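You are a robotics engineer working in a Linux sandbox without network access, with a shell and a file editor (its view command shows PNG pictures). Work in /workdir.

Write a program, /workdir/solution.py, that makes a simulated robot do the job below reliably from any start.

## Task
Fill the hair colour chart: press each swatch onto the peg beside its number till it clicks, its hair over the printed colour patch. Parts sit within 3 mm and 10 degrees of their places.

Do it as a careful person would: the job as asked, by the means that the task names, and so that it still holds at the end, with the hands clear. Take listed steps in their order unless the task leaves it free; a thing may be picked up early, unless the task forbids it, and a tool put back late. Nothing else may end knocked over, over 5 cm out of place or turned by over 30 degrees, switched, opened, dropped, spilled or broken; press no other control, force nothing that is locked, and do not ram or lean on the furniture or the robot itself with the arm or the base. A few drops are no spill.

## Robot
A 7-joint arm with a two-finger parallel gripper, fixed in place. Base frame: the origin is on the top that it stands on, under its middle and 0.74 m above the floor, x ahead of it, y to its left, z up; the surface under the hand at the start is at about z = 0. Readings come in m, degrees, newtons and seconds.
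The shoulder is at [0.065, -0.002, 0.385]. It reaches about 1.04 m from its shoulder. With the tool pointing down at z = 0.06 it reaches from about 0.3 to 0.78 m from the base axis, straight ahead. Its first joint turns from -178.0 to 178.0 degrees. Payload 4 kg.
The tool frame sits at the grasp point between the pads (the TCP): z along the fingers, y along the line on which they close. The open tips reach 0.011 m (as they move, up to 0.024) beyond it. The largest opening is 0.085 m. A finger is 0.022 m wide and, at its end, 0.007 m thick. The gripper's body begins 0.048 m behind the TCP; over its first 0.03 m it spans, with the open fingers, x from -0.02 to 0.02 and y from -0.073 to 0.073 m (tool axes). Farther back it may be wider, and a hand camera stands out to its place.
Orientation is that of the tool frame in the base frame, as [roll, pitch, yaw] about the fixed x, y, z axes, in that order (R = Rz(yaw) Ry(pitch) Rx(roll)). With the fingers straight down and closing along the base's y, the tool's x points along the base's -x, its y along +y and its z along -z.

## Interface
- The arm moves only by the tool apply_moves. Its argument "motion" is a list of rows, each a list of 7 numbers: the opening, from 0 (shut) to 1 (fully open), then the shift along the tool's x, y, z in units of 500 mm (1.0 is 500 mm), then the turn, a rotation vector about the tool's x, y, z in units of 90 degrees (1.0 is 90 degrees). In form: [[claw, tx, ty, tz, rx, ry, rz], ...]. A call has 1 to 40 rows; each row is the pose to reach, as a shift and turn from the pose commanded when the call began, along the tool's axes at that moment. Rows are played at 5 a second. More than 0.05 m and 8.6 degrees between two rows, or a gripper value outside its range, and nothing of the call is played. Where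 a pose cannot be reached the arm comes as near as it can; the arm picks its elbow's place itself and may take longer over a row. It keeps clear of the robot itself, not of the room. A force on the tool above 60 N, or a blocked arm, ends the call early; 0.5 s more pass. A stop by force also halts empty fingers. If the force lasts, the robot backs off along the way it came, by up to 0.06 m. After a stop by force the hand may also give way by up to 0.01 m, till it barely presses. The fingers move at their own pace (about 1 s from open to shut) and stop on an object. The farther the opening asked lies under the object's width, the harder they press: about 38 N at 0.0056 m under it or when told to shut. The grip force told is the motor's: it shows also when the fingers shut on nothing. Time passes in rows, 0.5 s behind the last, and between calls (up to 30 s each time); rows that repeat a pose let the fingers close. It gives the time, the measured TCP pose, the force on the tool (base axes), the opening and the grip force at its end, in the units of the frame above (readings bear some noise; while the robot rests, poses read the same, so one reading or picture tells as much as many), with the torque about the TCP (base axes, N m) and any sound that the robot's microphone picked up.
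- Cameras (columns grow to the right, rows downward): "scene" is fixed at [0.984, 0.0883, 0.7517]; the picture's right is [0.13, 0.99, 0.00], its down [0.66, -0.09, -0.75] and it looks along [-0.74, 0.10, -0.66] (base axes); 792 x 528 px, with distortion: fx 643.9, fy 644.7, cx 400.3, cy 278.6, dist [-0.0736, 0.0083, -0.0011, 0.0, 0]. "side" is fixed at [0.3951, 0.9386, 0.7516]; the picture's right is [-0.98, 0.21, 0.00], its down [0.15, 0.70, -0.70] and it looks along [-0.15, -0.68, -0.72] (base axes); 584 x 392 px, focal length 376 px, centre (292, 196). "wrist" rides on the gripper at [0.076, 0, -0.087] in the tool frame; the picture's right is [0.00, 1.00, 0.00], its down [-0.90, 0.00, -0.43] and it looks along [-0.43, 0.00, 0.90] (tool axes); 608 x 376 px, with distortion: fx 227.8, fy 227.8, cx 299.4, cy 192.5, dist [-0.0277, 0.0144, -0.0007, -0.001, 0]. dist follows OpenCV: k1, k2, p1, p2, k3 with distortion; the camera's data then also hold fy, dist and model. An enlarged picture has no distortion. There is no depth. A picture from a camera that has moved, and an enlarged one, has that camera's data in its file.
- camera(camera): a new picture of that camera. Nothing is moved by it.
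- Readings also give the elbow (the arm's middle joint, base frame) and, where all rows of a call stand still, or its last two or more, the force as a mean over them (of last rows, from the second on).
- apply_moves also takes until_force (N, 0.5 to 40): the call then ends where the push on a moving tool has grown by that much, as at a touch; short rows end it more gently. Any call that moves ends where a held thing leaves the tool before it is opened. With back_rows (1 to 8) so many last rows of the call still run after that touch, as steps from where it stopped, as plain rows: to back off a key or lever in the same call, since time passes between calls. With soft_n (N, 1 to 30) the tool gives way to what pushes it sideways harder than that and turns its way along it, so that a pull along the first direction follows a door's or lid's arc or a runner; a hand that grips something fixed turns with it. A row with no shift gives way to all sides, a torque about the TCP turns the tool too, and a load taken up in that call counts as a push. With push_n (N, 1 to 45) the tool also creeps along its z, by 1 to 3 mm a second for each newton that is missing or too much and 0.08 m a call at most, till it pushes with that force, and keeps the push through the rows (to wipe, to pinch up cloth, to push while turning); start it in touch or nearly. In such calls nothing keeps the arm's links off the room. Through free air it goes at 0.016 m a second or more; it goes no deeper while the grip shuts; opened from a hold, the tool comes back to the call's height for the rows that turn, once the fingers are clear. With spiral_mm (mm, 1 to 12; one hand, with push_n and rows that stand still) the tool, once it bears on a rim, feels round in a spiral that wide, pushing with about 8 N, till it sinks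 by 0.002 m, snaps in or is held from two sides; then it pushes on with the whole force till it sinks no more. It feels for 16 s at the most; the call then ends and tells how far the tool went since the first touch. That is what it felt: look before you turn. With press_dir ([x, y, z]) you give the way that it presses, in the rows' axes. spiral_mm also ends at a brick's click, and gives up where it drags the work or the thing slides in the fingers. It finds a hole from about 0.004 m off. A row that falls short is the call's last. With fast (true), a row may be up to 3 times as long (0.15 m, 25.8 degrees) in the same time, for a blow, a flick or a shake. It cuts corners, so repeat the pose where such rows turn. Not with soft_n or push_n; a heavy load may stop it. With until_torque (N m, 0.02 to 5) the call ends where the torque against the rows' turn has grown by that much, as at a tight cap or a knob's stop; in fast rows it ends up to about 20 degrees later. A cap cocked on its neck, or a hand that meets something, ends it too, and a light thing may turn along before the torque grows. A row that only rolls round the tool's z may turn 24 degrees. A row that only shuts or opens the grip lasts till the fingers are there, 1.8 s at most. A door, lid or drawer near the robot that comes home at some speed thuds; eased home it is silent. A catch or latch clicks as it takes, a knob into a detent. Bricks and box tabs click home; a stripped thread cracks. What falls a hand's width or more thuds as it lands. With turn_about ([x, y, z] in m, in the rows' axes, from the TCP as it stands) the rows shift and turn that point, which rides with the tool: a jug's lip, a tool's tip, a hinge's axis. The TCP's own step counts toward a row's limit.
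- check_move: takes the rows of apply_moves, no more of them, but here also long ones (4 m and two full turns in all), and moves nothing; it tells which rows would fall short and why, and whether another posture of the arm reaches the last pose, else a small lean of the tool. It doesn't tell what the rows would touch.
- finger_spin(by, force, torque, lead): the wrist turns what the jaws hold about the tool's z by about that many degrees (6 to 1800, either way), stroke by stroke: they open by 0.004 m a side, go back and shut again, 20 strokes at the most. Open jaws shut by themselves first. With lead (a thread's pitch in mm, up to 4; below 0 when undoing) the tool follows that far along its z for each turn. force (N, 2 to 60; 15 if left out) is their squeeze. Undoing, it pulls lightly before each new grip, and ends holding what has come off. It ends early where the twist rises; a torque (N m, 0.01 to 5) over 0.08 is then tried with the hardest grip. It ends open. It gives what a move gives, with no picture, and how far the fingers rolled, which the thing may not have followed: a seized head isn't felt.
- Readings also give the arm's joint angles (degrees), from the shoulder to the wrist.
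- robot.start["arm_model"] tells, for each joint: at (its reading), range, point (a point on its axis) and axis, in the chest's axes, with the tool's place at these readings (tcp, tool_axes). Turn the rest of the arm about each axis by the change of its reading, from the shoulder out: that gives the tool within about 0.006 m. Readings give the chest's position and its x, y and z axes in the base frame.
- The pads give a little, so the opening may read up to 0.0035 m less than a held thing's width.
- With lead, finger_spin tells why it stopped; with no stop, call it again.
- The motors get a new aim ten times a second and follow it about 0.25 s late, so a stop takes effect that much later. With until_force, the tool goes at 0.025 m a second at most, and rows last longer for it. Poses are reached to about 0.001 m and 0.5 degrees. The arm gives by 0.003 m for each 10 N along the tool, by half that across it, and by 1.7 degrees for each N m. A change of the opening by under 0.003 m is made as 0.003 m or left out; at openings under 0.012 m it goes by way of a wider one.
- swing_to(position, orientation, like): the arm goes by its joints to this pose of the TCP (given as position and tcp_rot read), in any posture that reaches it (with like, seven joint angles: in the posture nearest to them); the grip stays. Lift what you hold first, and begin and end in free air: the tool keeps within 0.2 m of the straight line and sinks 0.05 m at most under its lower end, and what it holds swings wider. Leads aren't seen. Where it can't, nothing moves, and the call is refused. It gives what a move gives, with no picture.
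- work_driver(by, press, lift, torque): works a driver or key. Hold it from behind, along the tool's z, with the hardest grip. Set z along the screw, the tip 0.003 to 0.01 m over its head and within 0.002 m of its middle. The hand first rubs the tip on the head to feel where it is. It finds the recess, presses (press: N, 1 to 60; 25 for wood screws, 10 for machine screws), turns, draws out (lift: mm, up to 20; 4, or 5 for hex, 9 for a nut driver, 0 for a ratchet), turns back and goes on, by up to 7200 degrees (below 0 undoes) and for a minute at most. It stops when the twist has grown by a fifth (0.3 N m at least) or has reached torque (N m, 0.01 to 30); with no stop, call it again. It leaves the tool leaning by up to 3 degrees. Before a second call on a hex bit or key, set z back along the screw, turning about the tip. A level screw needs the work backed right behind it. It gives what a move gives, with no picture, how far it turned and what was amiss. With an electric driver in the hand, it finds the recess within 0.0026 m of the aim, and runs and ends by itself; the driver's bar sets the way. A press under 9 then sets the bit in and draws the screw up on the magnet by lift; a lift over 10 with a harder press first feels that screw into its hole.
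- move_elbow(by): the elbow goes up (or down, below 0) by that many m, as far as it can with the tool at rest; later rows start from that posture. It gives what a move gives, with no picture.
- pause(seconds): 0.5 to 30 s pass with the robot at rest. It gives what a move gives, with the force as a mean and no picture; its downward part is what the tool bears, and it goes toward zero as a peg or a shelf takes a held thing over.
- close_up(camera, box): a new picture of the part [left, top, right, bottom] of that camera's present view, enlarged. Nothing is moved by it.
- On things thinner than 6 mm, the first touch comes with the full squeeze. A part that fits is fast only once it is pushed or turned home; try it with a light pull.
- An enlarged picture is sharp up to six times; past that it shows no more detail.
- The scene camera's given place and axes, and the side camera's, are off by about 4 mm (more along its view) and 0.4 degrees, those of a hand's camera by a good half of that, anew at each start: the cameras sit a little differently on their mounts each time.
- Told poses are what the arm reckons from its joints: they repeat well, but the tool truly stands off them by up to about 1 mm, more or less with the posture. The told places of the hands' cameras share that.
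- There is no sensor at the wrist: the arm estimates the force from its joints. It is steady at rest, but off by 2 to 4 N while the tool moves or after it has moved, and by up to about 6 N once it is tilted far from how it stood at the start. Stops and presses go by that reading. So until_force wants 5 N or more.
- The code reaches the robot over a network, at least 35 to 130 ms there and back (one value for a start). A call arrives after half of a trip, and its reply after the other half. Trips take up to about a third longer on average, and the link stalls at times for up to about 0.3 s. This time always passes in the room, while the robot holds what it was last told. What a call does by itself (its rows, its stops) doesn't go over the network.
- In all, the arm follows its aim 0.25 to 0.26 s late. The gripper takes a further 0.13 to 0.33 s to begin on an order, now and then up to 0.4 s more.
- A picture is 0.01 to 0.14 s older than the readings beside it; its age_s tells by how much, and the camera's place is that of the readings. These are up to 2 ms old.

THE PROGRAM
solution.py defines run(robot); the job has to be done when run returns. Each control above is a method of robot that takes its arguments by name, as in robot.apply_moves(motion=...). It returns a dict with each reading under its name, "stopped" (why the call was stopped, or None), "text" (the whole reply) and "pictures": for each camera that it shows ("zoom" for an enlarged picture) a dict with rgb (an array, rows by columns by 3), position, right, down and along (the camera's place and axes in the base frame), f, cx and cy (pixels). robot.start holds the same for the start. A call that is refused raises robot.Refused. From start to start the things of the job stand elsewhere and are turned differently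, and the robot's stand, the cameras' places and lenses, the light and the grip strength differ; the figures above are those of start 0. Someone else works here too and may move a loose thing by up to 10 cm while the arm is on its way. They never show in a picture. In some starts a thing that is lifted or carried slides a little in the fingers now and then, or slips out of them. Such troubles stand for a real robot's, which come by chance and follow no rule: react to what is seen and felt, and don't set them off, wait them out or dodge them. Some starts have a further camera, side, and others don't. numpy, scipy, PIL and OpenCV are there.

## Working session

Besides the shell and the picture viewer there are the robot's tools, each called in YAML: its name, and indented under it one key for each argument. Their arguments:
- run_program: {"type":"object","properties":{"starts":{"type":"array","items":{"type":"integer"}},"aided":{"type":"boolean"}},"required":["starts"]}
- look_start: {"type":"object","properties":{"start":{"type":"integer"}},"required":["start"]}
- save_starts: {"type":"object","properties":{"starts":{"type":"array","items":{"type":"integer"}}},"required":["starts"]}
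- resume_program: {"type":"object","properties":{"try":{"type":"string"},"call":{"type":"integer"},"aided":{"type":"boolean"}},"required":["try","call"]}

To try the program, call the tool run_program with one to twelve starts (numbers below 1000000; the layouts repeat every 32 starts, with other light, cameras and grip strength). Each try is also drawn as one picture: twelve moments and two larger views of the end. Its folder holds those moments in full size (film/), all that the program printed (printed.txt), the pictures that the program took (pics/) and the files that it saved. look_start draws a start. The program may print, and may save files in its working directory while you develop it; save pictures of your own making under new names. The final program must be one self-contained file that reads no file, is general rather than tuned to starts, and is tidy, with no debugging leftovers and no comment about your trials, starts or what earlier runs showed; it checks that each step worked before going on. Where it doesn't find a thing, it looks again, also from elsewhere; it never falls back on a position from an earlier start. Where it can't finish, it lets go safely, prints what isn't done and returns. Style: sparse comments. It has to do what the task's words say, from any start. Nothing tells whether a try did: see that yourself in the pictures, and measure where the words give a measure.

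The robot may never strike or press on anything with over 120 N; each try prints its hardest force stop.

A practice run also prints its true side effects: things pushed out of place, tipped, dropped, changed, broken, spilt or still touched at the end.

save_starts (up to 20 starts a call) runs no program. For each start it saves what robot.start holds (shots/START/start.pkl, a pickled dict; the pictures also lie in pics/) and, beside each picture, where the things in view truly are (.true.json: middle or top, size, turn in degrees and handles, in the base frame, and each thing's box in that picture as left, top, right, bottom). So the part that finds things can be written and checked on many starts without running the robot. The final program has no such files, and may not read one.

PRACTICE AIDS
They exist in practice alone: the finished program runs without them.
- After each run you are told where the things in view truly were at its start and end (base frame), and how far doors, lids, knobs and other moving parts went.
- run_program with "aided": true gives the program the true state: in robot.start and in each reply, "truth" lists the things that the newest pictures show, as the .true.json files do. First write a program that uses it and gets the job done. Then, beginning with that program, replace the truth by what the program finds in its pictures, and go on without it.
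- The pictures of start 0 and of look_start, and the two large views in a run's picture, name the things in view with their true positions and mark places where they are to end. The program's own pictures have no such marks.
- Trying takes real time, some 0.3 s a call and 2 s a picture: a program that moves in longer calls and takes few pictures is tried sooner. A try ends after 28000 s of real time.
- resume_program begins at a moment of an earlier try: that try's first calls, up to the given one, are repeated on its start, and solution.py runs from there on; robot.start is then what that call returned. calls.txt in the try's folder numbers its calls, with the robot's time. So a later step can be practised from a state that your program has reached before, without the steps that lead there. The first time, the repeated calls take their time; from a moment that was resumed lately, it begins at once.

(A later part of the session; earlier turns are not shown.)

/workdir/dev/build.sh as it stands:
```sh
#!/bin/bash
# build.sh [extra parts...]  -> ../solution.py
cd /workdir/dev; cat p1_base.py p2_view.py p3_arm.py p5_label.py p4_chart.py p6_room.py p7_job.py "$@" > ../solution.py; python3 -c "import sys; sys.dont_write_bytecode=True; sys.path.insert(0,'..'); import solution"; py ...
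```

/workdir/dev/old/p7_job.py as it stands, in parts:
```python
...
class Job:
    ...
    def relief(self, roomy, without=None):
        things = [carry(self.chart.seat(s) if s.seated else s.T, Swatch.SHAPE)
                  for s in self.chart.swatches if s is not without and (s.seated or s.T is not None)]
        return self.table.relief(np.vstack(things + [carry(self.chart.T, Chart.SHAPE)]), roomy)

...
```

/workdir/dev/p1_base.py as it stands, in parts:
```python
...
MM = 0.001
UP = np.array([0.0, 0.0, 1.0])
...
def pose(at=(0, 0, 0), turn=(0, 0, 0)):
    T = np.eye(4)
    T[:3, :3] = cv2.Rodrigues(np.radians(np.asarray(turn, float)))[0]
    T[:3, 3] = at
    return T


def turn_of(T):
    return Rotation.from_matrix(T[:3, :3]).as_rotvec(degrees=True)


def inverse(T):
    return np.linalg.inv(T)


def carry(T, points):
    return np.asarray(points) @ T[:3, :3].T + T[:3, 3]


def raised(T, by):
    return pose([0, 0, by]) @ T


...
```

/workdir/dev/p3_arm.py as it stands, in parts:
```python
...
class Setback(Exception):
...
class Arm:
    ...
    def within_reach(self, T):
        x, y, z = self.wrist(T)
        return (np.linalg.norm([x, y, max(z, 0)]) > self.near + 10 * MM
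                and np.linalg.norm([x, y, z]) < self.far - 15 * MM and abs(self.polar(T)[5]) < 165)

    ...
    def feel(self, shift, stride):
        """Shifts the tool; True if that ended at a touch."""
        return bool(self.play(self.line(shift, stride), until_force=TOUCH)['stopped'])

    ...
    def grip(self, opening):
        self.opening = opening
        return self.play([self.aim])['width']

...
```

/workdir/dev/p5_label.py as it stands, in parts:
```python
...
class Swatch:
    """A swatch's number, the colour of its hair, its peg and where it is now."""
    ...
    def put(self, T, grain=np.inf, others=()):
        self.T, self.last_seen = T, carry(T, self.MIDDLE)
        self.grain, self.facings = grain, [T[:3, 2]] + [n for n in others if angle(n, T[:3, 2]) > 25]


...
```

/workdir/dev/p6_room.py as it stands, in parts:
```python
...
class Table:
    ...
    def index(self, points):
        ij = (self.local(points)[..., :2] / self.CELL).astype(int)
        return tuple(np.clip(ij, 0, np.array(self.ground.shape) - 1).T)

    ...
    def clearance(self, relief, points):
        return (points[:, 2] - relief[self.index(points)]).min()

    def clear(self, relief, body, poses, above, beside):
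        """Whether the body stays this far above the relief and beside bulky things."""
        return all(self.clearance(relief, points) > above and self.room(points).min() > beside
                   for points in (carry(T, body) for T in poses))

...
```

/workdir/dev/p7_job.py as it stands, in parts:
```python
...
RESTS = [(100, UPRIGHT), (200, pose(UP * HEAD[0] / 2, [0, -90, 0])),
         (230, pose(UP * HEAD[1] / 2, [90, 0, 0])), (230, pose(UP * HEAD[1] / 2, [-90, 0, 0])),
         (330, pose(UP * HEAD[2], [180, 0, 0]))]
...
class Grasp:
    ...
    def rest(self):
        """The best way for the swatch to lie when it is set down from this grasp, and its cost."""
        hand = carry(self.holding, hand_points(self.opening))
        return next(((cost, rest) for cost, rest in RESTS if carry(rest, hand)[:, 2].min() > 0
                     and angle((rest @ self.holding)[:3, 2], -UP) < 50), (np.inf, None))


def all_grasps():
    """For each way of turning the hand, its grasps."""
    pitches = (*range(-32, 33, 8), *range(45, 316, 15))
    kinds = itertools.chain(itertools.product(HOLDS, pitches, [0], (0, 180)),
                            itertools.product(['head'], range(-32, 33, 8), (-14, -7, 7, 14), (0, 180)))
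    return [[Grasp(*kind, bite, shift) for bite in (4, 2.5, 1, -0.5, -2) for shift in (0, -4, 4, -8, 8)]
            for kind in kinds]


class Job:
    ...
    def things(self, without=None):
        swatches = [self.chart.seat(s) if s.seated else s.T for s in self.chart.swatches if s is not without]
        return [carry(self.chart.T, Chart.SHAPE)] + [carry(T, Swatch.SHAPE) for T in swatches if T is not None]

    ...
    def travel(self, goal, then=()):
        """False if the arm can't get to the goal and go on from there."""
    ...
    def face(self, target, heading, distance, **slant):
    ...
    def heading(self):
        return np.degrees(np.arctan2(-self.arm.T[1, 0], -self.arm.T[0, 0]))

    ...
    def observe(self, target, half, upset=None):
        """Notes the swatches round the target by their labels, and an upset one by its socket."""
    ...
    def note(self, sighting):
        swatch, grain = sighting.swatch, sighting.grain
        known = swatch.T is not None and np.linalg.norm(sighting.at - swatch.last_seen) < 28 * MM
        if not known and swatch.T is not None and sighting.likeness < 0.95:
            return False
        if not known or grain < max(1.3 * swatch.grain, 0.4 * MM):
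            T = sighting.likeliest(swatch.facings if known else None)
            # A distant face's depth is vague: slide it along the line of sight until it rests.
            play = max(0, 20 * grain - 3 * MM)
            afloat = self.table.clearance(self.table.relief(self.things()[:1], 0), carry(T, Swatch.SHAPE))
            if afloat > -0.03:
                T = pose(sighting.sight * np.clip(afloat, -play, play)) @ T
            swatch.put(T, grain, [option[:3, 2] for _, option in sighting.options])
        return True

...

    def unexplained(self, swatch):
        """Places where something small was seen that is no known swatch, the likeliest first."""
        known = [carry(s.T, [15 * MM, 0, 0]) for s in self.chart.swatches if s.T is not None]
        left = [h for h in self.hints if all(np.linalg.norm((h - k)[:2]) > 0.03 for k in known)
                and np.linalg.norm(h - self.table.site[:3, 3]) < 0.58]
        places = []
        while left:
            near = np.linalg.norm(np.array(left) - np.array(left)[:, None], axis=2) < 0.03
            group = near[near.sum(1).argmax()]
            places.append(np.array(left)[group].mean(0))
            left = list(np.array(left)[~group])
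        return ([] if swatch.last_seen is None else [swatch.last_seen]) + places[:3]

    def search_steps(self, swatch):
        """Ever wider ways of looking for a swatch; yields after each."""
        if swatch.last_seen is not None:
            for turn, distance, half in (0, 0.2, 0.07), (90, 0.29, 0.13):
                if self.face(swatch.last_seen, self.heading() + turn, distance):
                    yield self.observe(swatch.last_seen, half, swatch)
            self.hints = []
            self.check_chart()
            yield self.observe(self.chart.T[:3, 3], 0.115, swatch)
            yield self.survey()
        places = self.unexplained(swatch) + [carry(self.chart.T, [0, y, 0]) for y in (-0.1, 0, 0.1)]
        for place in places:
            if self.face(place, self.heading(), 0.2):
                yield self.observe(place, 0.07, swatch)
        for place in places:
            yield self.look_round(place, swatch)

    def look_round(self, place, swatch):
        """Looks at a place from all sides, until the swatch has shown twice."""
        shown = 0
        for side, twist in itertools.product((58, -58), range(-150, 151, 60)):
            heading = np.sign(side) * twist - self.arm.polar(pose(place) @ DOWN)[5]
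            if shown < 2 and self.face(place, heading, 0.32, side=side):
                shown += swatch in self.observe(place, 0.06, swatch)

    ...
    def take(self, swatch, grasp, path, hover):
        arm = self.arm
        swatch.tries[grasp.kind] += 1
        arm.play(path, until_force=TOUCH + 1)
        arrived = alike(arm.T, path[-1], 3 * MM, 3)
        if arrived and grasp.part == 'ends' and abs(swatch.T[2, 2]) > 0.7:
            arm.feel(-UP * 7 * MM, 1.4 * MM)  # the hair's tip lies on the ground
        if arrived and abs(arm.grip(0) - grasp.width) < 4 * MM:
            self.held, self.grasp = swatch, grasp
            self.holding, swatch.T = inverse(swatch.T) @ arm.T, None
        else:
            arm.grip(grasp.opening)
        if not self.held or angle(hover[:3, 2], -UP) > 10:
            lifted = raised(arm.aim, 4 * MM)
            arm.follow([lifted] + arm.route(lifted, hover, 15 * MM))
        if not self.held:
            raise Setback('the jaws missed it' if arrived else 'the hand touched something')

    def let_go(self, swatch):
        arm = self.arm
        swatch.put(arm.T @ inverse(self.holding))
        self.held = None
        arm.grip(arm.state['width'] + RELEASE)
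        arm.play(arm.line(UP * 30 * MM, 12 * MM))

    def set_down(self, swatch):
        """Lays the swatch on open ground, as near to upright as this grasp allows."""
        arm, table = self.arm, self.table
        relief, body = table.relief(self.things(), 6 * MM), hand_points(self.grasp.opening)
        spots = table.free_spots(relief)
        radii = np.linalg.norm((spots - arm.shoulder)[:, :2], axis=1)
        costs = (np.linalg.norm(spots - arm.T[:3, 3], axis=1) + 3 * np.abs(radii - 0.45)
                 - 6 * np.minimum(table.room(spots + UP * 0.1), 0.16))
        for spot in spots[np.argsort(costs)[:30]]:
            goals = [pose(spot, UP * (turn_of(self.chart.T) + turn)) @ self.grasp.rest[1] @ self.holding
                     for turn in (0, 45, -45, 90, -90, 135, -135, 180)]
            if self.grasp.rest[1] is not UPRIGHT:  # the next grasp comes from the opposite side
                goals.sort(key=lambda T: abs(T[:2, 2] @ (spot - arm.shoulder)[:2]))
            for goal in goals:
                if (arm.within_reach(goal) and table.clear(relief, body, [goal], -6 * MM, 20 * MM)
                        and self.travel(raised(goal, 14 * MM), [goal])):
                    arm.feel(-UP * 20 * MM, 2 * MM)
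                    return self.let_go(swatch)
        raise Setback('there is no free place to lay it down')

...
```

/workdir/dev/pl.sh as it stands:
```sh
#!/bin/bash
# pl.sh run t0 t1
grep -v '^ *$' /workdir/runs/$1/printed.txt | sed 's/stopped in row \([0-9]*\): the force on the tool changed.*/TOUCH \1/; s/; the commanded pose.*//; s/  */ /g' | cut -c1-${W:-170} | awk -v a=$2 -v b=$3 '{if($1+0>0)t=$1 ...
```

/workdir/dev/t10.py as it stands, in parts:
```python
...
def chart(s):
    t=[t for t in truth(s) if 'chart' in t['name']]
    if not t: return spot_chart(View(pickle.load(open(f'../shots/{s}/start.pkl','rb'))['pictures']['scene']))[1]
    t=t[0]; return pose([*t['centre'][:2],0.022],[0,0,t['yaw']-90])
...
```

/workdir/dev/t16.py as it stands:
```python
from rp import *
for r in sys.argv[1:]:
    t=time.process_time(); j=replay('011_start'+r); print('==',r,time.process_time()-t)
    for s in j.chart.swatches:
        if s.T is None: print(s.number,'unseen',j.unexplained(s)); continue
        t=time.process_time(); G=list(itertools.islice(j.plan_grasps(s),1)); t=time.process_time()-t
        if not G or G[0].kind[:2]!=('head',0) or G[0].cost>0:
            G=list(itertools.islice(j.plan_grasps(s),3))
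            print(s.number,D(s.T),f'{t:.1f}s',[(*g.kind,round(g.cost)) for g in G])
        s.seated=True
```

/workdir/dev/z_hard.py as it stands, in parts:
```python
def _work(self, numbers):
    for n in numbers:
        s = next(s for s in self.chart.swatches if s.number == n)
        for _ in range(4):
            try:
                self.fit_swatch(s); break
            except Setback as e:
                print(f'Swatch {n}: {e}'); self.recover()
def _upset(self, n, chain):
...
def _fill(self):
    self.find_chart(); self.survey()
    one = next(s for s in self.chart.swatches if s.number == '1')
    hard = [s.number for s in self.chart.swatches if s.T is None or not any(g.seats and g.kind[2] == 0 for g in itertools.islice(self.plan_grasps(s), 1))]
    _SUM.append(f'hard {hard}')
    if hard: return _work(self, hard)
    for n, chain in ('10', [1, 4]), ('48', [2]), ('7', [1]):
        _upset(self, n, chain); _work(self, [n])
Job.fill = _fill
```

```bash
cd /workdir/dev; python3 - <<'E'
s=open('p7_job.py').read()
def swap(a,b,new):
    global s
    i=s.index(a); j=s.index(b,i); s=s[:i]+new+s[j:]
swap("            afloat = self.table.clearance(self.table.relief(self.things()[:1]","            swatch.put(T, grain",'''            afloat = self.table.clearance(self.table.relief(self.things(swatch), 0), carry(T, Swatch.SHAPE))
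            if not known and sighting.face is Swatch.SOCKET and abs(afloat) > play + 12 * MM:
                return False
            T = pose(sighting.sight * np.clip(afloat, -play, play)) @ T
''')
s=s.replace("    def unexplained(self, swatch):","    def unexplained(self):").replace("return ([] if swatch.last_seen is None else [swatch.last_seen]) + places[:3]","return places[:3]")
swap("        places = self.unexplained(swatch) +","    def look_round",'''        on_chart = [carry(self.chart.T, [0, y, 0]) for y in (-0.1, 0, 0.1)]
        for places in self.unexplained(), on_chart + [swatch.last_seen] * (swatch.last_seen is not None):
            for place in places:
                if self.face(place, self.heading(), 0.2):
                    yield self.observe(place, 0.07, swatch)
            for place in places:
                yield self.look_round(place, swatch)

''')
s=s.replace('''        if not self.held:
            raise Setback('the jaws missed it\'''','''        swatch.T = None
        if not self.held:
            raise Setback('the jaws missed it\'''')
s=s.replace('''            self.held, self.grasp = swatch, grasp
            self.holding, swatch.T = inverse(swatch.T) @ arm.T, None
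''','''            self.held, self.grasp, self.holding = swatch, grasp, inverse(swatch.T) @ arm.T
''')
s=s.replace('''            arm.grip(grasp.opening)
        if not self.held or''','''            arm.grip(grasp.opening)
        swatch.T = None
        if not self.held or''').replace('''15 * MM))
        swatch.T = None
''','''15 * MM))
''')
open('p7_job.py','w').write(s)
s=open('z_hard.py').read()
swap("    one = next","Job.fill",'''    if next(s for s in self.chart.swatches if s.number == '39').T is None: return _work(self, ['39'])
    names = ['10', '48', '7', '75', '45', '8', '4']
    np.random.default_rng(int(self.chart.T[0, 3] * 1e6)).shuffle(names)
    for n, chain in zip(names, ([1, 4], [2], [1])):
        _upset(self, n, chain); _work(self, [n])
''')
open('z_hard.py','w').write(s)
E
sed -i 's/j.unexplained(s)/j.unexplained()/' t16.py; ./build.sh z_hard.py z_trace.py
```

```text
1580 ../solution.py
```

run_program:
  starts: [19,0,42]

```text
start 19: the program ran to its end; ended at 181 s after 126 calls; force stops 0; side effects: none; picture: runs/013_start19/film.png
truly, at the start (base frame, m): black hair swatch middle [0.386, -0.107, 0.016], turned 93.0 degrees; chestnut hair swatch middle [0.456, 0.006, 0.013], turned 68.0 degrees; ash hair swatch middle [0.419, 0.506, 0.016], turned 141.0 degrees; golden hair swatch middle [0.386, 0.061, 0.016], turned 95.0 degrees; blonde hair swatch middle [0.386, 0.629, 0.016], turned 93.0 degrees; cherry hair swatch middle [0.341, 0.449, 0.016], turned -88.0 degrees; copper hair swatch middle [0.296, 0.517, 0.016], turned 93.0 degrees; honey hair swatch middle [0.231, -0.034, 0.011], turned -75.0 degrees; slate hair swatch middle [0.316, -0.07, 0.016], turned 44.0 degrees; silver hair swatch middle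 [0.224, 0.587, 0.011], turned -34.0 degrees; rose hair swatch middle [0.266, -0.138, 0.016], turned -156.0 degrees; violet hair swatch middle [0.316, 0.04, 0.016], turned 4.0 degrees; navy hair swatch middle [0.386, 0.573, 0.016], turned 95.0 degrees; lagoon hair swatch middle [0.416, -0.062, 0.016], turned -77.0 degrees; moss hair swatch middle [0.296, 0.63, 0.016], turned 95.0 degrees; hair colour chart middle [0.345, 0.26, 0.019], turned 90.0 degrees
truly, at the end (base frame, m): black hair swatch middle [0.386, -0.107, 0.016], turned 93.0 degrees; chestnut hair swatch middle [0.456, 0.006, 0.013], turned 68.0 degrees; ash hair swatch middle [0.419, 0.506, 0.016], turned 141.0 degrees; golden hair swatch middle [0.386, 0.061, 0.016], turned 95.0 degrees; blonde hair swatch middle [0.386, 0.629, 0.016], turned 93.0 degrees; cherry hair swatch middle [0.341, 0.449, 0.016], turned -88.0 degrees; copper hair swatch middle [0.296, 0.517, 0.016], turned 93.0 degrees; honey hair swatch middle [0.35, 0.247, 0.03], turned 90.0 degrees; slate hair swatch middle [0.316, -0.07, 0.016], turned 44.0 degrees; silver hair swatch middle [0.224, 0.587, 0.011], turned -34.0 degrees; rose hair swatch middle [0.267, -0.138, 0.016], turned -156.0 degrees; violet hair swatch middle [0.316, 0.04, 0.016], turned 4.0 degrees; navy hair swatch middle [0.386, 0.573, 0.016], turned 95.0 degrees; lagoon hair swatch middle [0.416, -0.062, 0.016], turned -77.0 degrees; moss hair swatch middle [0.296, 0.63, 0.016], turned 95.0 degrees; hair colour chart middle [0.345, 0.26, 0.019], turned 90.0 degrees
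                                                                                                                                                                                                                                                                                                                                                                                                                                                                                                                                                                                                                                                                                                                                                                                                                                                                                                                                                                                                                                                                                                                                                                                                                                                                                                                                                                                                                                                                                                                                                                                                                                                                                                                                                                                                                                                                                                                                                                                                                                                                                                                                                                                                                                                                                                                                                                                     
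SUMMARY t 181.3 snaps 1 swings 0 peak 28 left ['1', '4', '7', '8', '10', '26', '34', '45', '48', '52', '57', '63', '71', '75'] ['39 laid faces150', '39 laid faces180', '39 laid faces180', '39 laid ends45']

start 0: the program ran to its end; ended at 231 s after 195 calls; force stops 0; side effects: none; picture: runs/013_start0/film.png
truly, at the start (base frame, m): black hair swatch middle [0.415, -0.071, 0.016], turned -99.0 degrees; chestnut hair swatch middle [0.386, 0.004, 0.016], turned 90.0 degrees; ash hair swatch middle [0.386, 0.514, 0.016], turned 85.0 degrees; golden hair swatch middle [0.456, 0.041, 0.011], turned 168.0 degrees; blonde hair swatch middle [0.321, 0.629, 0.016], turned -139.0 degrees; cherry hair swatch middle [0.363, 0.462, 0.016], turned 45.0 degrees; copper hair swatch middle [0.247, 0.506, 0.015], turned -38.0 degrees; honey hair swatch middle [0.301, -0.01, 0.016], turned -79.0 degrees; slate hair swatch middle [0.229, -0.056, 0.012], turned -96.0 degrees; silver hair swatch middle [0.296, 0.57, 0.016], turned 82.0 degrees; rose hair swatch middle [0.283, -0.123, 0.016], turned -147.0 degrees; violet hair swatch middle [0.296, 0.059, 0.016], turned 88.0 degrees; navy hair swatch middle [0.386, 0.573, 0.016], turned 95.0 degrees; lagoon hair swatch middle [0.358, -0.054, 0.016], turned 5.0 degrees; moss hair swatch middle [0.253, 0.637, 0.016], turned -169.0 degrees; hair colour chart middle [0.345, 0.26, 0.019], turned 90.0 degrees
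truly, at the end (base frame, m): black hair swatch middle [0.415, -0.07, 0.016], turned -99.0 degrees; chestnut hair swatch middle [0.386, 0.004, 0.016], turned 90.0 degrees; ash hair swatch middle [0.386, 0.514, 0.016], turned 85.0 degrees; golden hair swatch middle [0.456, 0.041, 0.011], turned 168.0 degrees; blonde hair swatch middle [0.321, 0.629, 0.016], turned -139.0 degrees; cherry hair swatch middle [0.364, 0.462, 0.016], turned 45.0 degrees; copper hair swatch middle [0.247, 0.506, 0.015], turned -38.0 degrees; honey hair swatch middle [0.301, -0.01, 0.016], turned -79.0 degrees; slate hair swatch middle [0.35, 0.307, 0.03], turned 90.0 degrees; silver hair swatch middle [0.35, 0.367, 0.03], turned 90.0 degrees; rose hair swatch middle [0.283, -0.123, 0.016], turned -147.0 degrees; violet hair swatch middle [0.296, 0.059, 0.016], turned 88.0 degrees; navy hair swatch middle [0.386, 0.573, 0.016], turned 95.0 degrees; lagoon hair swatch middle [0.358, -0.054, 0.016], turned 5.0 degrees; moss hair swatch middle [0.408, 0.367, 0.03], turned 90.0 degrees; hair colour chart middle [0.345, 0.26, 0.019], turned 90.0 degrees
                                                                                                                                                                                                                                                                                                                                                                                                                                                                                                                                                                                                                                                                                                                                                                                                                                                                                                                                                                                                                                                                                                                                                                                                                                                                                                      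                                                                                                                                                                                                                                                                                                                                                                                                                                                                                                                                                                                                                                                                                                                                                                                                                                                                                                                                                                                                                                           
SUMMARY t 231.3 snaps 3 swings 0 peak 41 left ['1', '4', '7', '8', '10', '26', '34', '39', '52', '57', '63', '71'] ['upset 45 the hand has no room round it', 'upset 48 the hand has no room round it', 'upset 75 the hand has no room round it']

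start 42: the program ran to its end; ended at 318 s after 248 calls; force stops 0; side effects: none; picture: runs/013_start42/film.png
truly, at the start (base frame, m): black hair swatch middle [0.427, -0.053, 0.016], turned -90.0 degrees; chestnut hair swatch middle [0.386, 0.054, 0.016], turned 90.0 degrees; ash hair swatch middle [0.386, 0.564, 0.016], turned 85.0 degrees; golden hair swatch middle [0.438, 0.072, 0.016], turned 0.0 degrees; blonde hair swatch middle [0.386, 0.679, 0.016], turned 93.0 degrees; cherry hair swatch middle [0.454, 0.532, 0.013], turned 28.0 degrees; copper hair swatch middle [0.296, 0.567, 0.016], turned 93.0 degrees; honey hair swatch middle [0.296, 0.055, 0.016], turned 95.0 degrees; slate hair swatch middle [0.296, -0.002, 0.016], turned 89.0 degrees; silver hair swatch middle [0.25, 0.624, 0.015], turned -137.0 degrees; rose hair swatch middle [0.296, -0.056, 0.016], turned 98.0 degrees; violet hair swatch middle [0.304, 0.095, 0.016], turned 92.0 degrees; navy hair swatch middle [0.369, 0.62, 0.016], turned -143.0 degrees; lagoon hair swatch middle [0.386, -0.001, 0.016], turned 95.0 degrees; moss hair swatch middle [0.27, 0.69, 0.016], turned 125.0 degrees; hair colour chart middle [0.345, 0.31, 0.019], turned 90.0 degrees
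truly, at the end (base frame, m): black hair swatch middle [0.427, -0.053, 0.016], turned -90.0 degrees; chestnut hair swatch middle [0.292, 0.237, 0.03], turned 90.0 degrees; ash hair swatch middle [0.386, 0.564, 0.016], turned 85.0 degrees; golden hair swatch middle [0.438, 0.072, 0.016], turned 0.0 degrees; blonde hair swatch middle [0.292, 0.417, 0.03], turned 90.0 degrees; cherry hair swatch middle [0.454, 0.532, 0.013], turned 27.0 degrees; copper hair swatch middle [0.296, 0.567, 0.016], turned 93.0 degrees; honey hair swatch middle [0.296, 0.055, 0.016], turned 95.0 degrees; slate hair swatch middle [0.35, 0.357, 0.03], turned 90.0 degrees; silver hair swatch middle [0.25, 0.624, 0.015], turned -137.0 degrees; rose hair swatch middle [0.296, -0.056, 0.016], turned 98.0 degrees; violet hair swatch middle [0.304, 0.095, 0.016], turned 92.0 degrees; navy hair swatch middle [0.369, 0.62, 0.016], turned -143.0 degrees; lagoon hair swatch middle [0.386, -0.001, 0.016], turned 95.0 degrees; moss hair swatch middle [0.27, 0.69, 0.016], turned 125.0 degrees; hair colour chart middle [0.345, 0.31, 0.019], turned 90.0 degrees
                                                                                                                                                                                                                                                                                                                                                                                                                                                                                                                                                                                                                                                                                                                                                                                                                                                                                                                                                                                                                                                                                                                                                                                                                                                                                                          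                                                                                                                                                                                                                                                                                                                                                                                                                                                                                                                                                                                                                                                                                                                                                                                                                                                                                                                                                                                                                                             
SUMMARY t 317.5 snaps 3 swings 1 peak 30 left ['1', '7', '8', '26', '34', '39', '48', '52', '57', '63', '71', '75'] ['upset 10 the hand has no room round it', 'upset 4 the hand has no room round it', '45 laid hair45', '45 laid hair45']
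```

```bash
cd /workdir; W=170 dev/pl.sh 013_start19 48 165 | grep -v -e recover -e fit_sw -e insert -e 'set_down 39 $' -e 'pick' | head -60; W=170 dev/pl.sh 013_start42 200 300 | grep -e take -e 'set_down 45 -' -e 'observe 45' | head -30
```

```text
#21  55.4 observe 39 -> h0.07 39 [236.1 -16.7 12.9] tilt88.2 yaw-82.6
#22  57.2 observe 39 -> h0.055 39 [235.1 -17.1 11.5] tilt88.2 yaw-82.6
#23  57.2 observe 39 -> h0.022 39 [241.5 -17.7 18.8] tilt88.2 yaw-82.6
 61.2 take 39 ('faces', 150, 0, 0) cost 4 hold [ 6. 18.4 8. ] joints [-55. 52. -9. 130. -23. 30. -13.]
 66.1 grip -> 0.016 F[-0.8, 0.9, 1.6]
 67.7 set_down 39
 76.2 feel -> [510.9 87.8 38.6] F[-0.2, -0.9, 0.1] TOUCH 7
 78.1 grip -> 0.0248 F[-0.5, -0.2, -0.9]
 79.3 set_down 39 -> [519.5 93.8 20. ] tilt89.8 yaw-89.7
 81.5 take 39 ('faces', 180, 0, 0) cost 0 hold [ 0. 19. 8.] joints [ 22. 47. 16. 104. -22. 32. -82.]
 86.3 grip -> 0.016 F[-0.5, -1.1, 1.4]
 86.3 set_down 39
 94.5 feel -> [525.1 87.9 39.1] F[-0.1, -0.6, 1.5] TOUCH 6
 95.7 grip -> 0.0248 F[0.0, -0.4, 0.3]
 96.9 set_down 39 -> [520.2 93.8 20.2] tilt90.0 yaw45.3
 103.5 take 39 ('faces', 180, 0, 180) cost 0 hold [ 0. 19. 8.] joints [ 28. 50. 28. 102. -36. 38. -114.]
 108.2 grip -> 0.016 F[-0.4, -1.2, 0.2]
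 108.2 set_down 39
 119.6 feel -> [514.4 88.5 39.1] F[0.2, -0.7, 2.2] TOUCH 6
 120.7 grip -> 0.0248 F[0.3, -0.7, 1.8]
 121.9 set_down 39 -> [520.1 94.3 20.5] tilt90.1 yaw-45.0
#24  131.2 observe -> h0.055 39 [520.9 93.8 13.2] tilt90.1 yaw-45.0
#25  131.2 observe -> h0.022 39 [520.9 93.8 13.1] tilt90.1 yaw-45.0
 138.5 take 39 ('ends', 45, 0, 180) cost 74 hold [15.5 15.5 21.5] joints [-50. 68. -34. 127. 46. -20. 35.]
 143.9 grip -> 0.0488 F[-2.8, -0.2, 0.6]
 145.6 set_down 39
 153.2 feel -> [535.9 109.6 22.7] F[0.4, -0.8, 1.6] TOUCH 10
 154.3 grip -> 0.058 F[0.6, -0.8, 0.8]
 155.5 set_down 39 -> [520.3 94.3 1.3] tilt0.3 yaw0.0
#26  160.0 observe -> h0.055 39 [521.1 94.7 0.6] tilt0.3 yaw0.6
#27  160.0 observe -> h0.022 39 [522. 94.7 2.4] tilt0.3 yaw0.6
 160.0 take 39 ('head', 0, 0, 180) cost 0 hold [ 0. 0. 26.7] joints [ -1. 50. -18. 102. 26. 33. -34.]
#69 #70  226.8 observe 45 -> h0.07 
#71  231.3 observe 45 -> h0.07 48 7 34 75
#72  235.4 observe 45 -> h0.07 39 [280.2 53.7 8.6] tilt3.4 yaw4.9; 57 [288.2 94.9 8.6] tilt3.4 yaw1.6
#73  242.9 observe 45 -> h0.06 45 [520.2 46.6 8.9] tilt90.1 yaw63.5; 8 [438.8 86.7 7.9] tilt0.2 yaw-89.7
#74  252.7 observe 45 -> h0.06 8 [438.2 87.6 8.1] tilt0.2 yaw-89.7
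#75  255.9 observe 45 -> h0.06 45 [517.7 43.3 11.3] tilt90.1 yaw38.5
 265.3 take 45 ('hair', 45, 0, 0) cost 24 hold [30.5 0. 24.2] joints [ 28. 68. -12. 79. 48. 75. 22.]
 283.8 set_down 45 -> [520.8 70.5 2.3] tilt0.2 yaw90.2
 287.4 take 45 ('head', 0, 0, 0) cost 0 hold [ 0. 0. 26.7] joints [ 11. 48. 3. 103. -5. 30. -94.]
```

```bash
cd /workdir/dev; python3 - <<'E'
s=open('p7_job.py').read()
def swap(a,b,new):
    global s
    i=s.index(a); j=s.index(b,i); s=s[:i]+new+s[j:]
s=s.replace("for bite in (4, 2.5, 1, -0.5, -2)","for bite in (4, 2.5, 1, -1, -3)")
s=s.replace('''        return next(((cost, rest) for cost, rest in RESTS if carry(rest, hand)[:, 2].min() > 0
''','''        lowest = 0 if self.seats else -2.5 * MM
        return next(((cost, rest) for cost, rest in RESTS if carry(rest, hand)[:, 2].min() > lowest
''')
s=s.replace("play = max(0, 20 * grain - 3 * MM)","play = 10 * MM if sighting.face is Swatch.SOCKET else max(0, 20 * grain - 3 * MM)")
s=s.replace("abs(afloat) > play + 12 * MM","abs(afloat) > 2 * play")
swap("            goals = [pose(spot","        raise Setback('there is no free place",'''            poses = [pose(spot, UP * (turn_of(self.chart.T) + turn)) @ self.grasp.rest[1]
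                     for turn in (0, 45, -45, 90, -90, 135, -135, 180)]
            # The next grasp leans the way the label faces, and the arm leans best sideways.
            for T in sorted(poses, key=lambda T: round(abs(T[:2, 2] @ (spot - arm.shoulder)[:2]), 2)):
                goal = T @ self.holding
                if (arm.within_reach(goal) and table.clear(relief, body, [goal], -6 * MM, 20 * MM)
                        and self.travel(raised(goal, 14 * MM), [goal])):
                    arm.feel(-UP * 20 * MM, 2 * MM)
                    self.let_go(swatch)
                    return swatch.put(T)
''')
open('p7_job.py','w').write(s)
E
./build.sh z_hard.py z_trace.py
```

```text
1582 ../solution.py
```

run_program:
  starts: [19,0,42,57]

```text
start 19: the program ran to its end; ended at 511 s after 321 calls; force stops 0; side effects: none; picture: runs/014_start19/film.png
truly, at the start (base frame, m): black hair swatch middle [0.386, -0.107, 0.016], turned 93.0 degrees; chestnut hair swatch middle [0.456, 0.006, 0.013], turned 68.0 degrees; ash hair swatch middle [0.419, 0.506, 0.016], turned 141.0 degrees; golden hair swatch middle [0.386, 0.061, 0.016], turned 95.0 degrees; blonde hair swatch middle [0.386, 0.629, 0.016], turned 93.0 degrees; cherry hair swatch middle [0.341, 0.449, 0.016], turned -88.0 degrees; copper hair swatch middle [0.296, 0.517, 0.016], turned 93.0 degrees; honey hair swatch middle [0.231, -0.034, 0.011], turned -75.0 degrees; slate hair swatch middle [0.316, -0.07, 0.016], turned 44.0 degrees; silver hair swatch middle [0.224, 0.587, 0.011], turned -34.0 degrees; rose hair swatch middle [0.266, -0.138, 0.016], turned -156.0 degrees; violet hair swatch middle [0.316, 0.04, 0.016], turned 4.0 degrees; navy hair swatch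 middle [0.386, 0.573, 0.016], turned 95.0 degrees; lagoon hair swatch middle [0.416, -0.062, 0.016], turned -77.0 degrees; moss hair swatch middle [0.296, 0.63, 0.016], turned 95.0 degrees; hair colour chart middle [0.345, 0.26, 0.019], turned 90.0 degrees
truly, at the end (base frame, m): black hair swatch middle [0.386, -0.107, 0.016], turned 93.0 degrees; chestnut hair swatch middle [0.456, 0.006, 0.013], turned 68.0 degrees; ash hair swatch middle [0.419, 0.506, 0.016], turned 141.0 degrees; golden hair swatch middle [0.386, 0.061, 0.016], turned 95.0 degrees; blonde hair swatch middle [0.386, 0.629, 0.016], turned 93.0 degrees; cherry hair swatch middle [0.341, 0.449, 0.016], turned -88.0 degrees; copper hair swatch middle [0.296, 0.517, 0.016], turned 93.0 degrees; honey hair swatch middle [0.35, 0.247, 0.03], turned 90.0 degrees; slate hair swatch middle [0.316, -0.07, 0.016], turned 44.0 degrees; silver hair swatch middle [0.224, 0.587, 0.011], turned -34.0 degrees; rose hair swatch middle [0.267, -0.138, 0.016], turned -156.0 degrees; violet hair swatch middle [0.316, 0.04, 0.016], turned 4.0 degrees; navy hair swatch middle [0.386, 0.573, 0.016], turned 95.0 degrees; lagoon hair swatch middle [0.416, -0.062, 0.016], turned -77.0 degrees; moss hair swatch middle [0.296, 0.63, 0.016], turned 95.0 degrees; hair colour chart middle [0.345, 0.26, 0.019], turned 90.0 degrees
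                                                                                                                                                                                                                                                                                                                                                                                                                                                                                                                                                                                                                                                                                                                                                                                                                                                                                                                                                                                                                                                                                                                                                                                                                                                                                                                                                                                                                                                                                                                                                                                                                                                                                                                                                                                                                                                                                                                                                                                                                                                                                                
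SUMMARY t 510.9 snaps 1 swings 0 peak 27 left ['1', '4', '7', '8', '10', '26', '34', '45', '48', '52', '57', '63', '71', '75'] ['39 laid faces165', '39 laid faces180', '39 laid faces195', '39 laid faces210', '39 laid ends90', '39 laid ends90', '39@212: no grasp suits its peg', '39 laid ends75', '39 laid ends105', '39 laid ends75', '39 laid ends120', '39 laid ends105', '39 laid faces180', '39@392: no grasp suits its peg', '39 laid faces195', '39 laid faces195', '39 laid ends45']

start 0: the program ran to its end; ended at 447 s after 366 calls; force stops 0; side effects: none; picture: runs/014_start0/film.png
truly, at the start (base frame, m): black hair swatch middle [0.415, -0.071, 0.016], turned -99.0 degrees; chestnut hair swatch middle [0.386, 0.004, 0.016], turned 90.0 degrees; ash hair swatch middle [0.386, 0.514, 0.016], turned 85.0 degrees; golden hair swatch middle [0.456, 0.041, 0.011], turned 168.0 degrees; blonde hair swatch middle [0.321, 0.629, 0.016], turned -139.0 degrees; cherry hair swatch middle [0.363, 0.462, 0.016], turned 45.0 degrees; copper hair swatch middle [0.247, 0.506, 0.015], turned -38.0 degrees; honey hair swatch middle [0.301, -0.01, 0.016], turned -79.0 degrees; slate hair swatch middle [0.229, -0.056, 0.012], turned -96.0 degrees; silver hair swatch middle [0.296, 0.57, 0.016], turned 82.0 degrees; rose hair swatch middle [0.283, -0.123, 0.016], turned -147.0 degrees; violet hair swatch middle [0.296, 0.059, 0.016], turned 88.0 degrees; navy hair swatch middle [0.386, 0.573, 0.016], turned 95.0 degrees; lagoon hair swatch middle [0.358, -0.054, 0.016], turned 5.0 degrees; moss hair swatch middle [0.253, 0.637, 0.016], turned -169.0 degrees; hair colour chart middle [0.345, 0.26, 0.019], turned 90.0 degrees
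truly, at the end (base frame, m): black hair swatch middle [0.415, -0.071, 0.016], turned -99.0 degrees; chestnut hair swatch middle [0.386, 0.004, 0.016], turned 90.0 degrees; ash hair swatch middle [0.386, 0.514, 0.016], turned 85.0 degrees; golden hair swatch middle [0.292, 0.307, 0.03], turned 90.0 degrees; blonde hair swatch middle [0.168, 0.449, 0.011], turned 95.0 degrees; cherry hair swatch middle [0.364, 0.462, 0.016], turned 45.0 degrees; copper hair swatch middle [0.247, 0.506, 0.015], turned -38.0 degrees; honey hair swatch middle [0.301, -0.01, 0.016], turned -79.0 degrees; slate hair swatch middle [0.229, -0.056, 0.012], turned -96.0 degrees; silver hair swatch middle [0.296, 0.57, 0.016], turned 82.0 degrees; rose hair swatch middle [0.283, -0.123, 0.016], turned -147.0 degrees; violet hair swatch middle [0.296, 0.059, 0.016], turned 88.0 degrees; navy hair swatch middle [0.386, 0.573, 0.016], turned 95.0 degrees; lagoon hair swatch middle [0.358, -0.054, 0.016], turned 5.0 degrees; moss hair swatch middle [0.408, 0.367, 0.03], turned 90.0 degrees; hair colour chart middle [0.345, 0.26, 0.019], turned 90.0 degrees
                                                                                                                                                                                                                                                                                                                                                                                                                                                                                                                                                                                                                                                                                                                                                                                                                                                                                                                                                                                                                                                                                                                                                                                                                                                                                                    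                                                                                                                                                                                                                                                                                                                                                                                                                                                                                                                                                                                                                                                                                                                                                                                                                                                                                                      
SUMMARY t 447.4 snaps 2 swings 0 peak 39 left ['1', '4', '7', '10', '26', '34', '39', '45', '48', '52', '57', '63', '71'] ['upset 75 the hand has no room round it', '10 laid ends45', '10@170: it is no longer where it was', '10@214: it is no longer where it was', '10@258: it is no longer where it was', '10@301: it is no longer where it was', '8 laid head45', '8 laid hair45']

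start 42: the program ran to its end; ended at 484 s after 388 calls; force stops 0; side effects: none; picture: runs/014_start42/film.png
truly, at the start (base frame, m): black hair swatch middle [0.427, -0.053, 0.016], turned -90.0 degrees; chestnut hair swatch middle [0.386, 0.054, 0.016], turned 90.0 degrees; ash hair swatch middle [0.386, 0.564, 0.016], turned 85.0 degrees; golden hair swatch middle [0.438, 0.072, 0.016], turned 0.0 degrees; blonde hair swatch middle [0.386, 0.679, 0.016], turned 93.0 degrees; cherry hair swatch middle [0.454, 0.532, 0.013], turned 28.0 degrees; copper hair swatch middle [0.296, 0.567, 0.016], turned 93.0 degrees; honey hair swatch middle [0.296, 0.055, 0.016], turned 95.0 degrees; slate hair swatch middle [0.296, -0.002, 0.016], turned 89.0 degrees; silver hair swatch middle [0.25, 0.624, 0.015], turned -137.0 degrees; rose hair swatch middle [0.296, -0.056, 0.016], turned 98.0 degrees; violet hair swatch middle [0.304, 0.095, 0.016], turned 92.0 degrees; navy hair swatch middle [0.369, 0.62, 0.016], turned -143.0 degrees; lagoon hair swatch middle [0.386, -0.001, 0.016], turned 95.0 degrees; moss hair swatch middle [0.27, 0.69, 0.016], turned 125.0 degrees; hair colour chart middle [0.345, 0.31, 0.019], turned 90.0 degrees
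truly, at the end (base frame, m): black hair swatch middle [0.427, -0.053, 0.016], turned -90.0 degrees; chestnut hair swatch middle [0.292, 0.237, 0.03], turned 90.0 degrees; ash hair swatch middle [0.386, 0.564, 0.016], turned 85.0 degrees; golden hair swatch middle [0.438, 0.072, 0.016], turned 0.0 degrees; blonde hair swatch middle [0.386, 0.679, 0.016], turned 93.0 degrees; cherry hair swatch middle [0.454, 0.532, 0.013], turned 27.0 degrees; copper hair swatch middle [0.296, 0.567, 0.016], turned 93.0 degrees; honey hair swatch middle [0.296, 0.055, 0.016], turned 95.0 degrees; slate hair swatch middle [0.296, -0.002, 0.016], turned 89.0 degrees; silver hair swatch middle [0.131, 0.471, 0.011], turned 140.0 degrees; rose hair swatch middle [0.296, -0.056, 0.016], turned 98.0 degrees; violet hair swatch middle [0.304, 0.095, 0.016], turned 92.0 degrees; navy hair swatch middle [0.369, 0.62, 0.016], turned -143.0 degrees; lagoon hair swatch middle [0.386, -0.001, 0.016], turned 95.0 degrees; moss hair swatch middle [0.408, 0.417, 0.03], turned 90.0 degrees; hair colour chart middle [0.345, 0.31, 0.019], turned 90.0 degrees
                                                                                                                                                                                                                                                                                                                                                                                                                                                                                                                                                                                                                                                                                                                                                                                                                                                                                                                                                                                                                                                                                                                                                                                                                                                                                                      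                                                                                                                                                                                                                                                                                                                                                                                                                                                                                                                                                                                                                                                                                                                                                                                                                                                           
SUMMARY t 484.2 snaps 2 swings 1 peak 38 left ['1', '7', '8', '10', '26', '34', '39', '45', '48', '52', '57', '63', '71'] ['4 laid head45', 'upset 4 the hand has no room round it', '4 laid hair45', '48 laid ends45', '48@304: it is no longer where it was', '48@347: it is no longer where it was', '48@391: it is no longer where it was', '48@434: it is no longer where it was', 'upset 75 the hand has no room round it']

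start 57: the program ran to its end; ended at 198 s after 170 calls; force stops 0; side effects: none; picture: runs/014_start57/film.png
truly, at the start (base frame, m): black hair swatch middle [0.374, -0.074, 0.016], turned 162.0 degrees; chestnut hair swatch middle [0.459, 0.059, 0.012], turned 149.0 degrees; ash hair swatch middle [0.308, 0.534, 0.016], turned -27.0 degrees; golden hair swatch middle [0.386, 0.111, 0.016], turned 95.0 degrees; blonde hair swatch middle [0.443, 0.684, 0.015], turned 112.0 degrees; cherry hair swatch middle [0.386, 0.511, 0.016], turned 94.0 degrees; copper hair swatch middle [0.197, 0.587, 0.008], turned -91.0 degrees; honey hair swatch middle [0.238, 0.058, 0.014], turned -74.0 degrees; slate hair swatch middle [0.272, 0.007, 0.016], turned 77.0 degrees; silver hair swatch middle [0.296, 0.62, 0.016], turned 82.0 degrees; rose hair swatch middle [0.266, -0.054, 0.016], turned 67.0 degrees; violet hair swatch middle [0.296, 0.109, 0.016], turned 88.0 degrees; navy hair swatch middle [0.386, 0.623, 0.016], turned 95.0 degrees; lagoon hair swatch middle [0.347, 0.013, 0.016], turned 95.0 degrees; moss hair swatch middle [0.233, 0.683, 0.011], turned 168.0 degrees; hair colour chart middle [0.345, 0.31, 0.019], turned 90.0 degrees
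truly, at the end (base frame, m): black hair swatch middle [0.374, -0.074, 0.016], turned 162.0 degrees; chestnut hair swatch middle [0.458, 0.059, 0.012], turned 150.0 degrees; ash hair swatch middle [0.292, 0.297, 0.03], turned 90.0 degrees; golden hair swatch middle [0.386, 0.111, 0.016], turned 95.0 degrees; blonde hair swatch middle [0.292, 0.417, 0.03], turned 90.0 degrees; cherry hair swatch middle [0.386, 0.511, 0.016], turned 94.0 degrees; copper hair swatch middle [0.197, 0.587, 0.008], turned -91.0 degrees; honey hair swatch middle [0.238, 0.058, 0.014], turned -73.0 degrees; slate hair swatch middle [0.272, 0.007, 0.016], turned 77.0 degrees; silver hair swatch middle [0.35, 0.417, 0.03], turned 91.0 degrees; rose hair swatch middle [0.266, -0.054, 0.016], turned 67.0 degrees; violet hair swatch middle [0.296, 0.109, 0.016], turned 88.0 degrees; navy hair swatch middle [0.386, 0.623, 0.016], turned 95.0 degrees; lagoon hair swatch middle [0.347, 0.013, 0.016], turned 95.0 degrees; moss hair swatch middle [0.233, 0.683, 0.011], turned 168.0 degrees; hair colour chart middle [0.345, 0.31, 0.019], turned 90.0 degrees
                                                                                                                                                                                                                                                                                                                                                                                                                                                                                                                                                                                                                                                                                                                                                                                                                                                                                                                                                                                                                                                                                                                                                                                                                                                                                                       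                                                                                                                                                                                                                                                                                                                                                                                                                                                                                                                                                                                                                                                                                                                                                                                                                                                                                                                                                                                                                                           
SUMMARY t 198.3 snaps 3 swings 1 peak 41 left ['1', '4', '8', '26', '34', '39', '45', '52', '57', '63', '71', '75'] ['upset 48 the hand has no room round it', 'upset 10 the hand has no room round it', 'upset 7 it is no longer where it was']
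```

```bash
cd /workdir; ls; ls dev runs 2>/dev/null | head -100; cat dev/build.sh; wc -l dev/p*.py
```

```text
dev
pics
runs
shots
solution.py
start0
v
dev:
base0.py
build.sh
cal0.pkl
cal6.pkl
font.pkl
glyphs.pkl
glyphs4.pkl
lg.py
lv.py
mkfont.py
mont.py
old
p1_base.py
p1_font.txt
p2_view.py
p3_arm.py
p4_chart.py
p5_label.py
p6_room.py
p7_job.py
pk.py
pl.sh
rl.py
rp.py
t1.py
t10.py
t11.py
t12.py
t13.py
t14.py
t15.py
t16.py
t17.py
t18.py
t19.py
t2.py
t3.py
t4.py
t5.py
t5b.py
t6.py
t7.py
t8.py
t9.py
tab.pkl
vw.py
x_data.py
x_data2.py
x_settle.py
z_hard.py
z_trace.py

runs:
003_start0
004_start0
005_start0
006_start19
006_start23
006_start4
006_start8
007_start19
007_start4
008_start0
009_start0
010_start0
011_start19
011_start34
011_start4
011_start42
011_start43
011_start46
011_start49
011_start50
011_start52
011_start55
011_start57
011_start60
012_start0
012_start19
012_start46
012_start49
012_start52
013_start0
013_start19
013_start42
014_start0
014_start19
014_start42
014_start57
#!/bin/bash
# build.sh [extra parts...]  -> ../solution.py
cd /workdir/dev; cat p1_base.py p2_view.py p3_arm.py p5_label.py p4_chart.py p6_room.py p7_job.py "$@" > ../solution.py; python3 -c "import sys; sys.dont_write_bytecode=True; sys.path.insert(0,'..'); import solution"; python3 -m pyflakes ../solution.py 2>/dev/null; wc -l ../solution.py
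  160 dev/p1_base.py
  148 dev/p2_view.py
  200 dev/p3_arm.py
  118 dev/p4_chart.py
  194 dev/p5_label.py
  120 dev/p6_room.py
  531 dev/p7_job.py
   11 dev/pk.py
 1482 total
```

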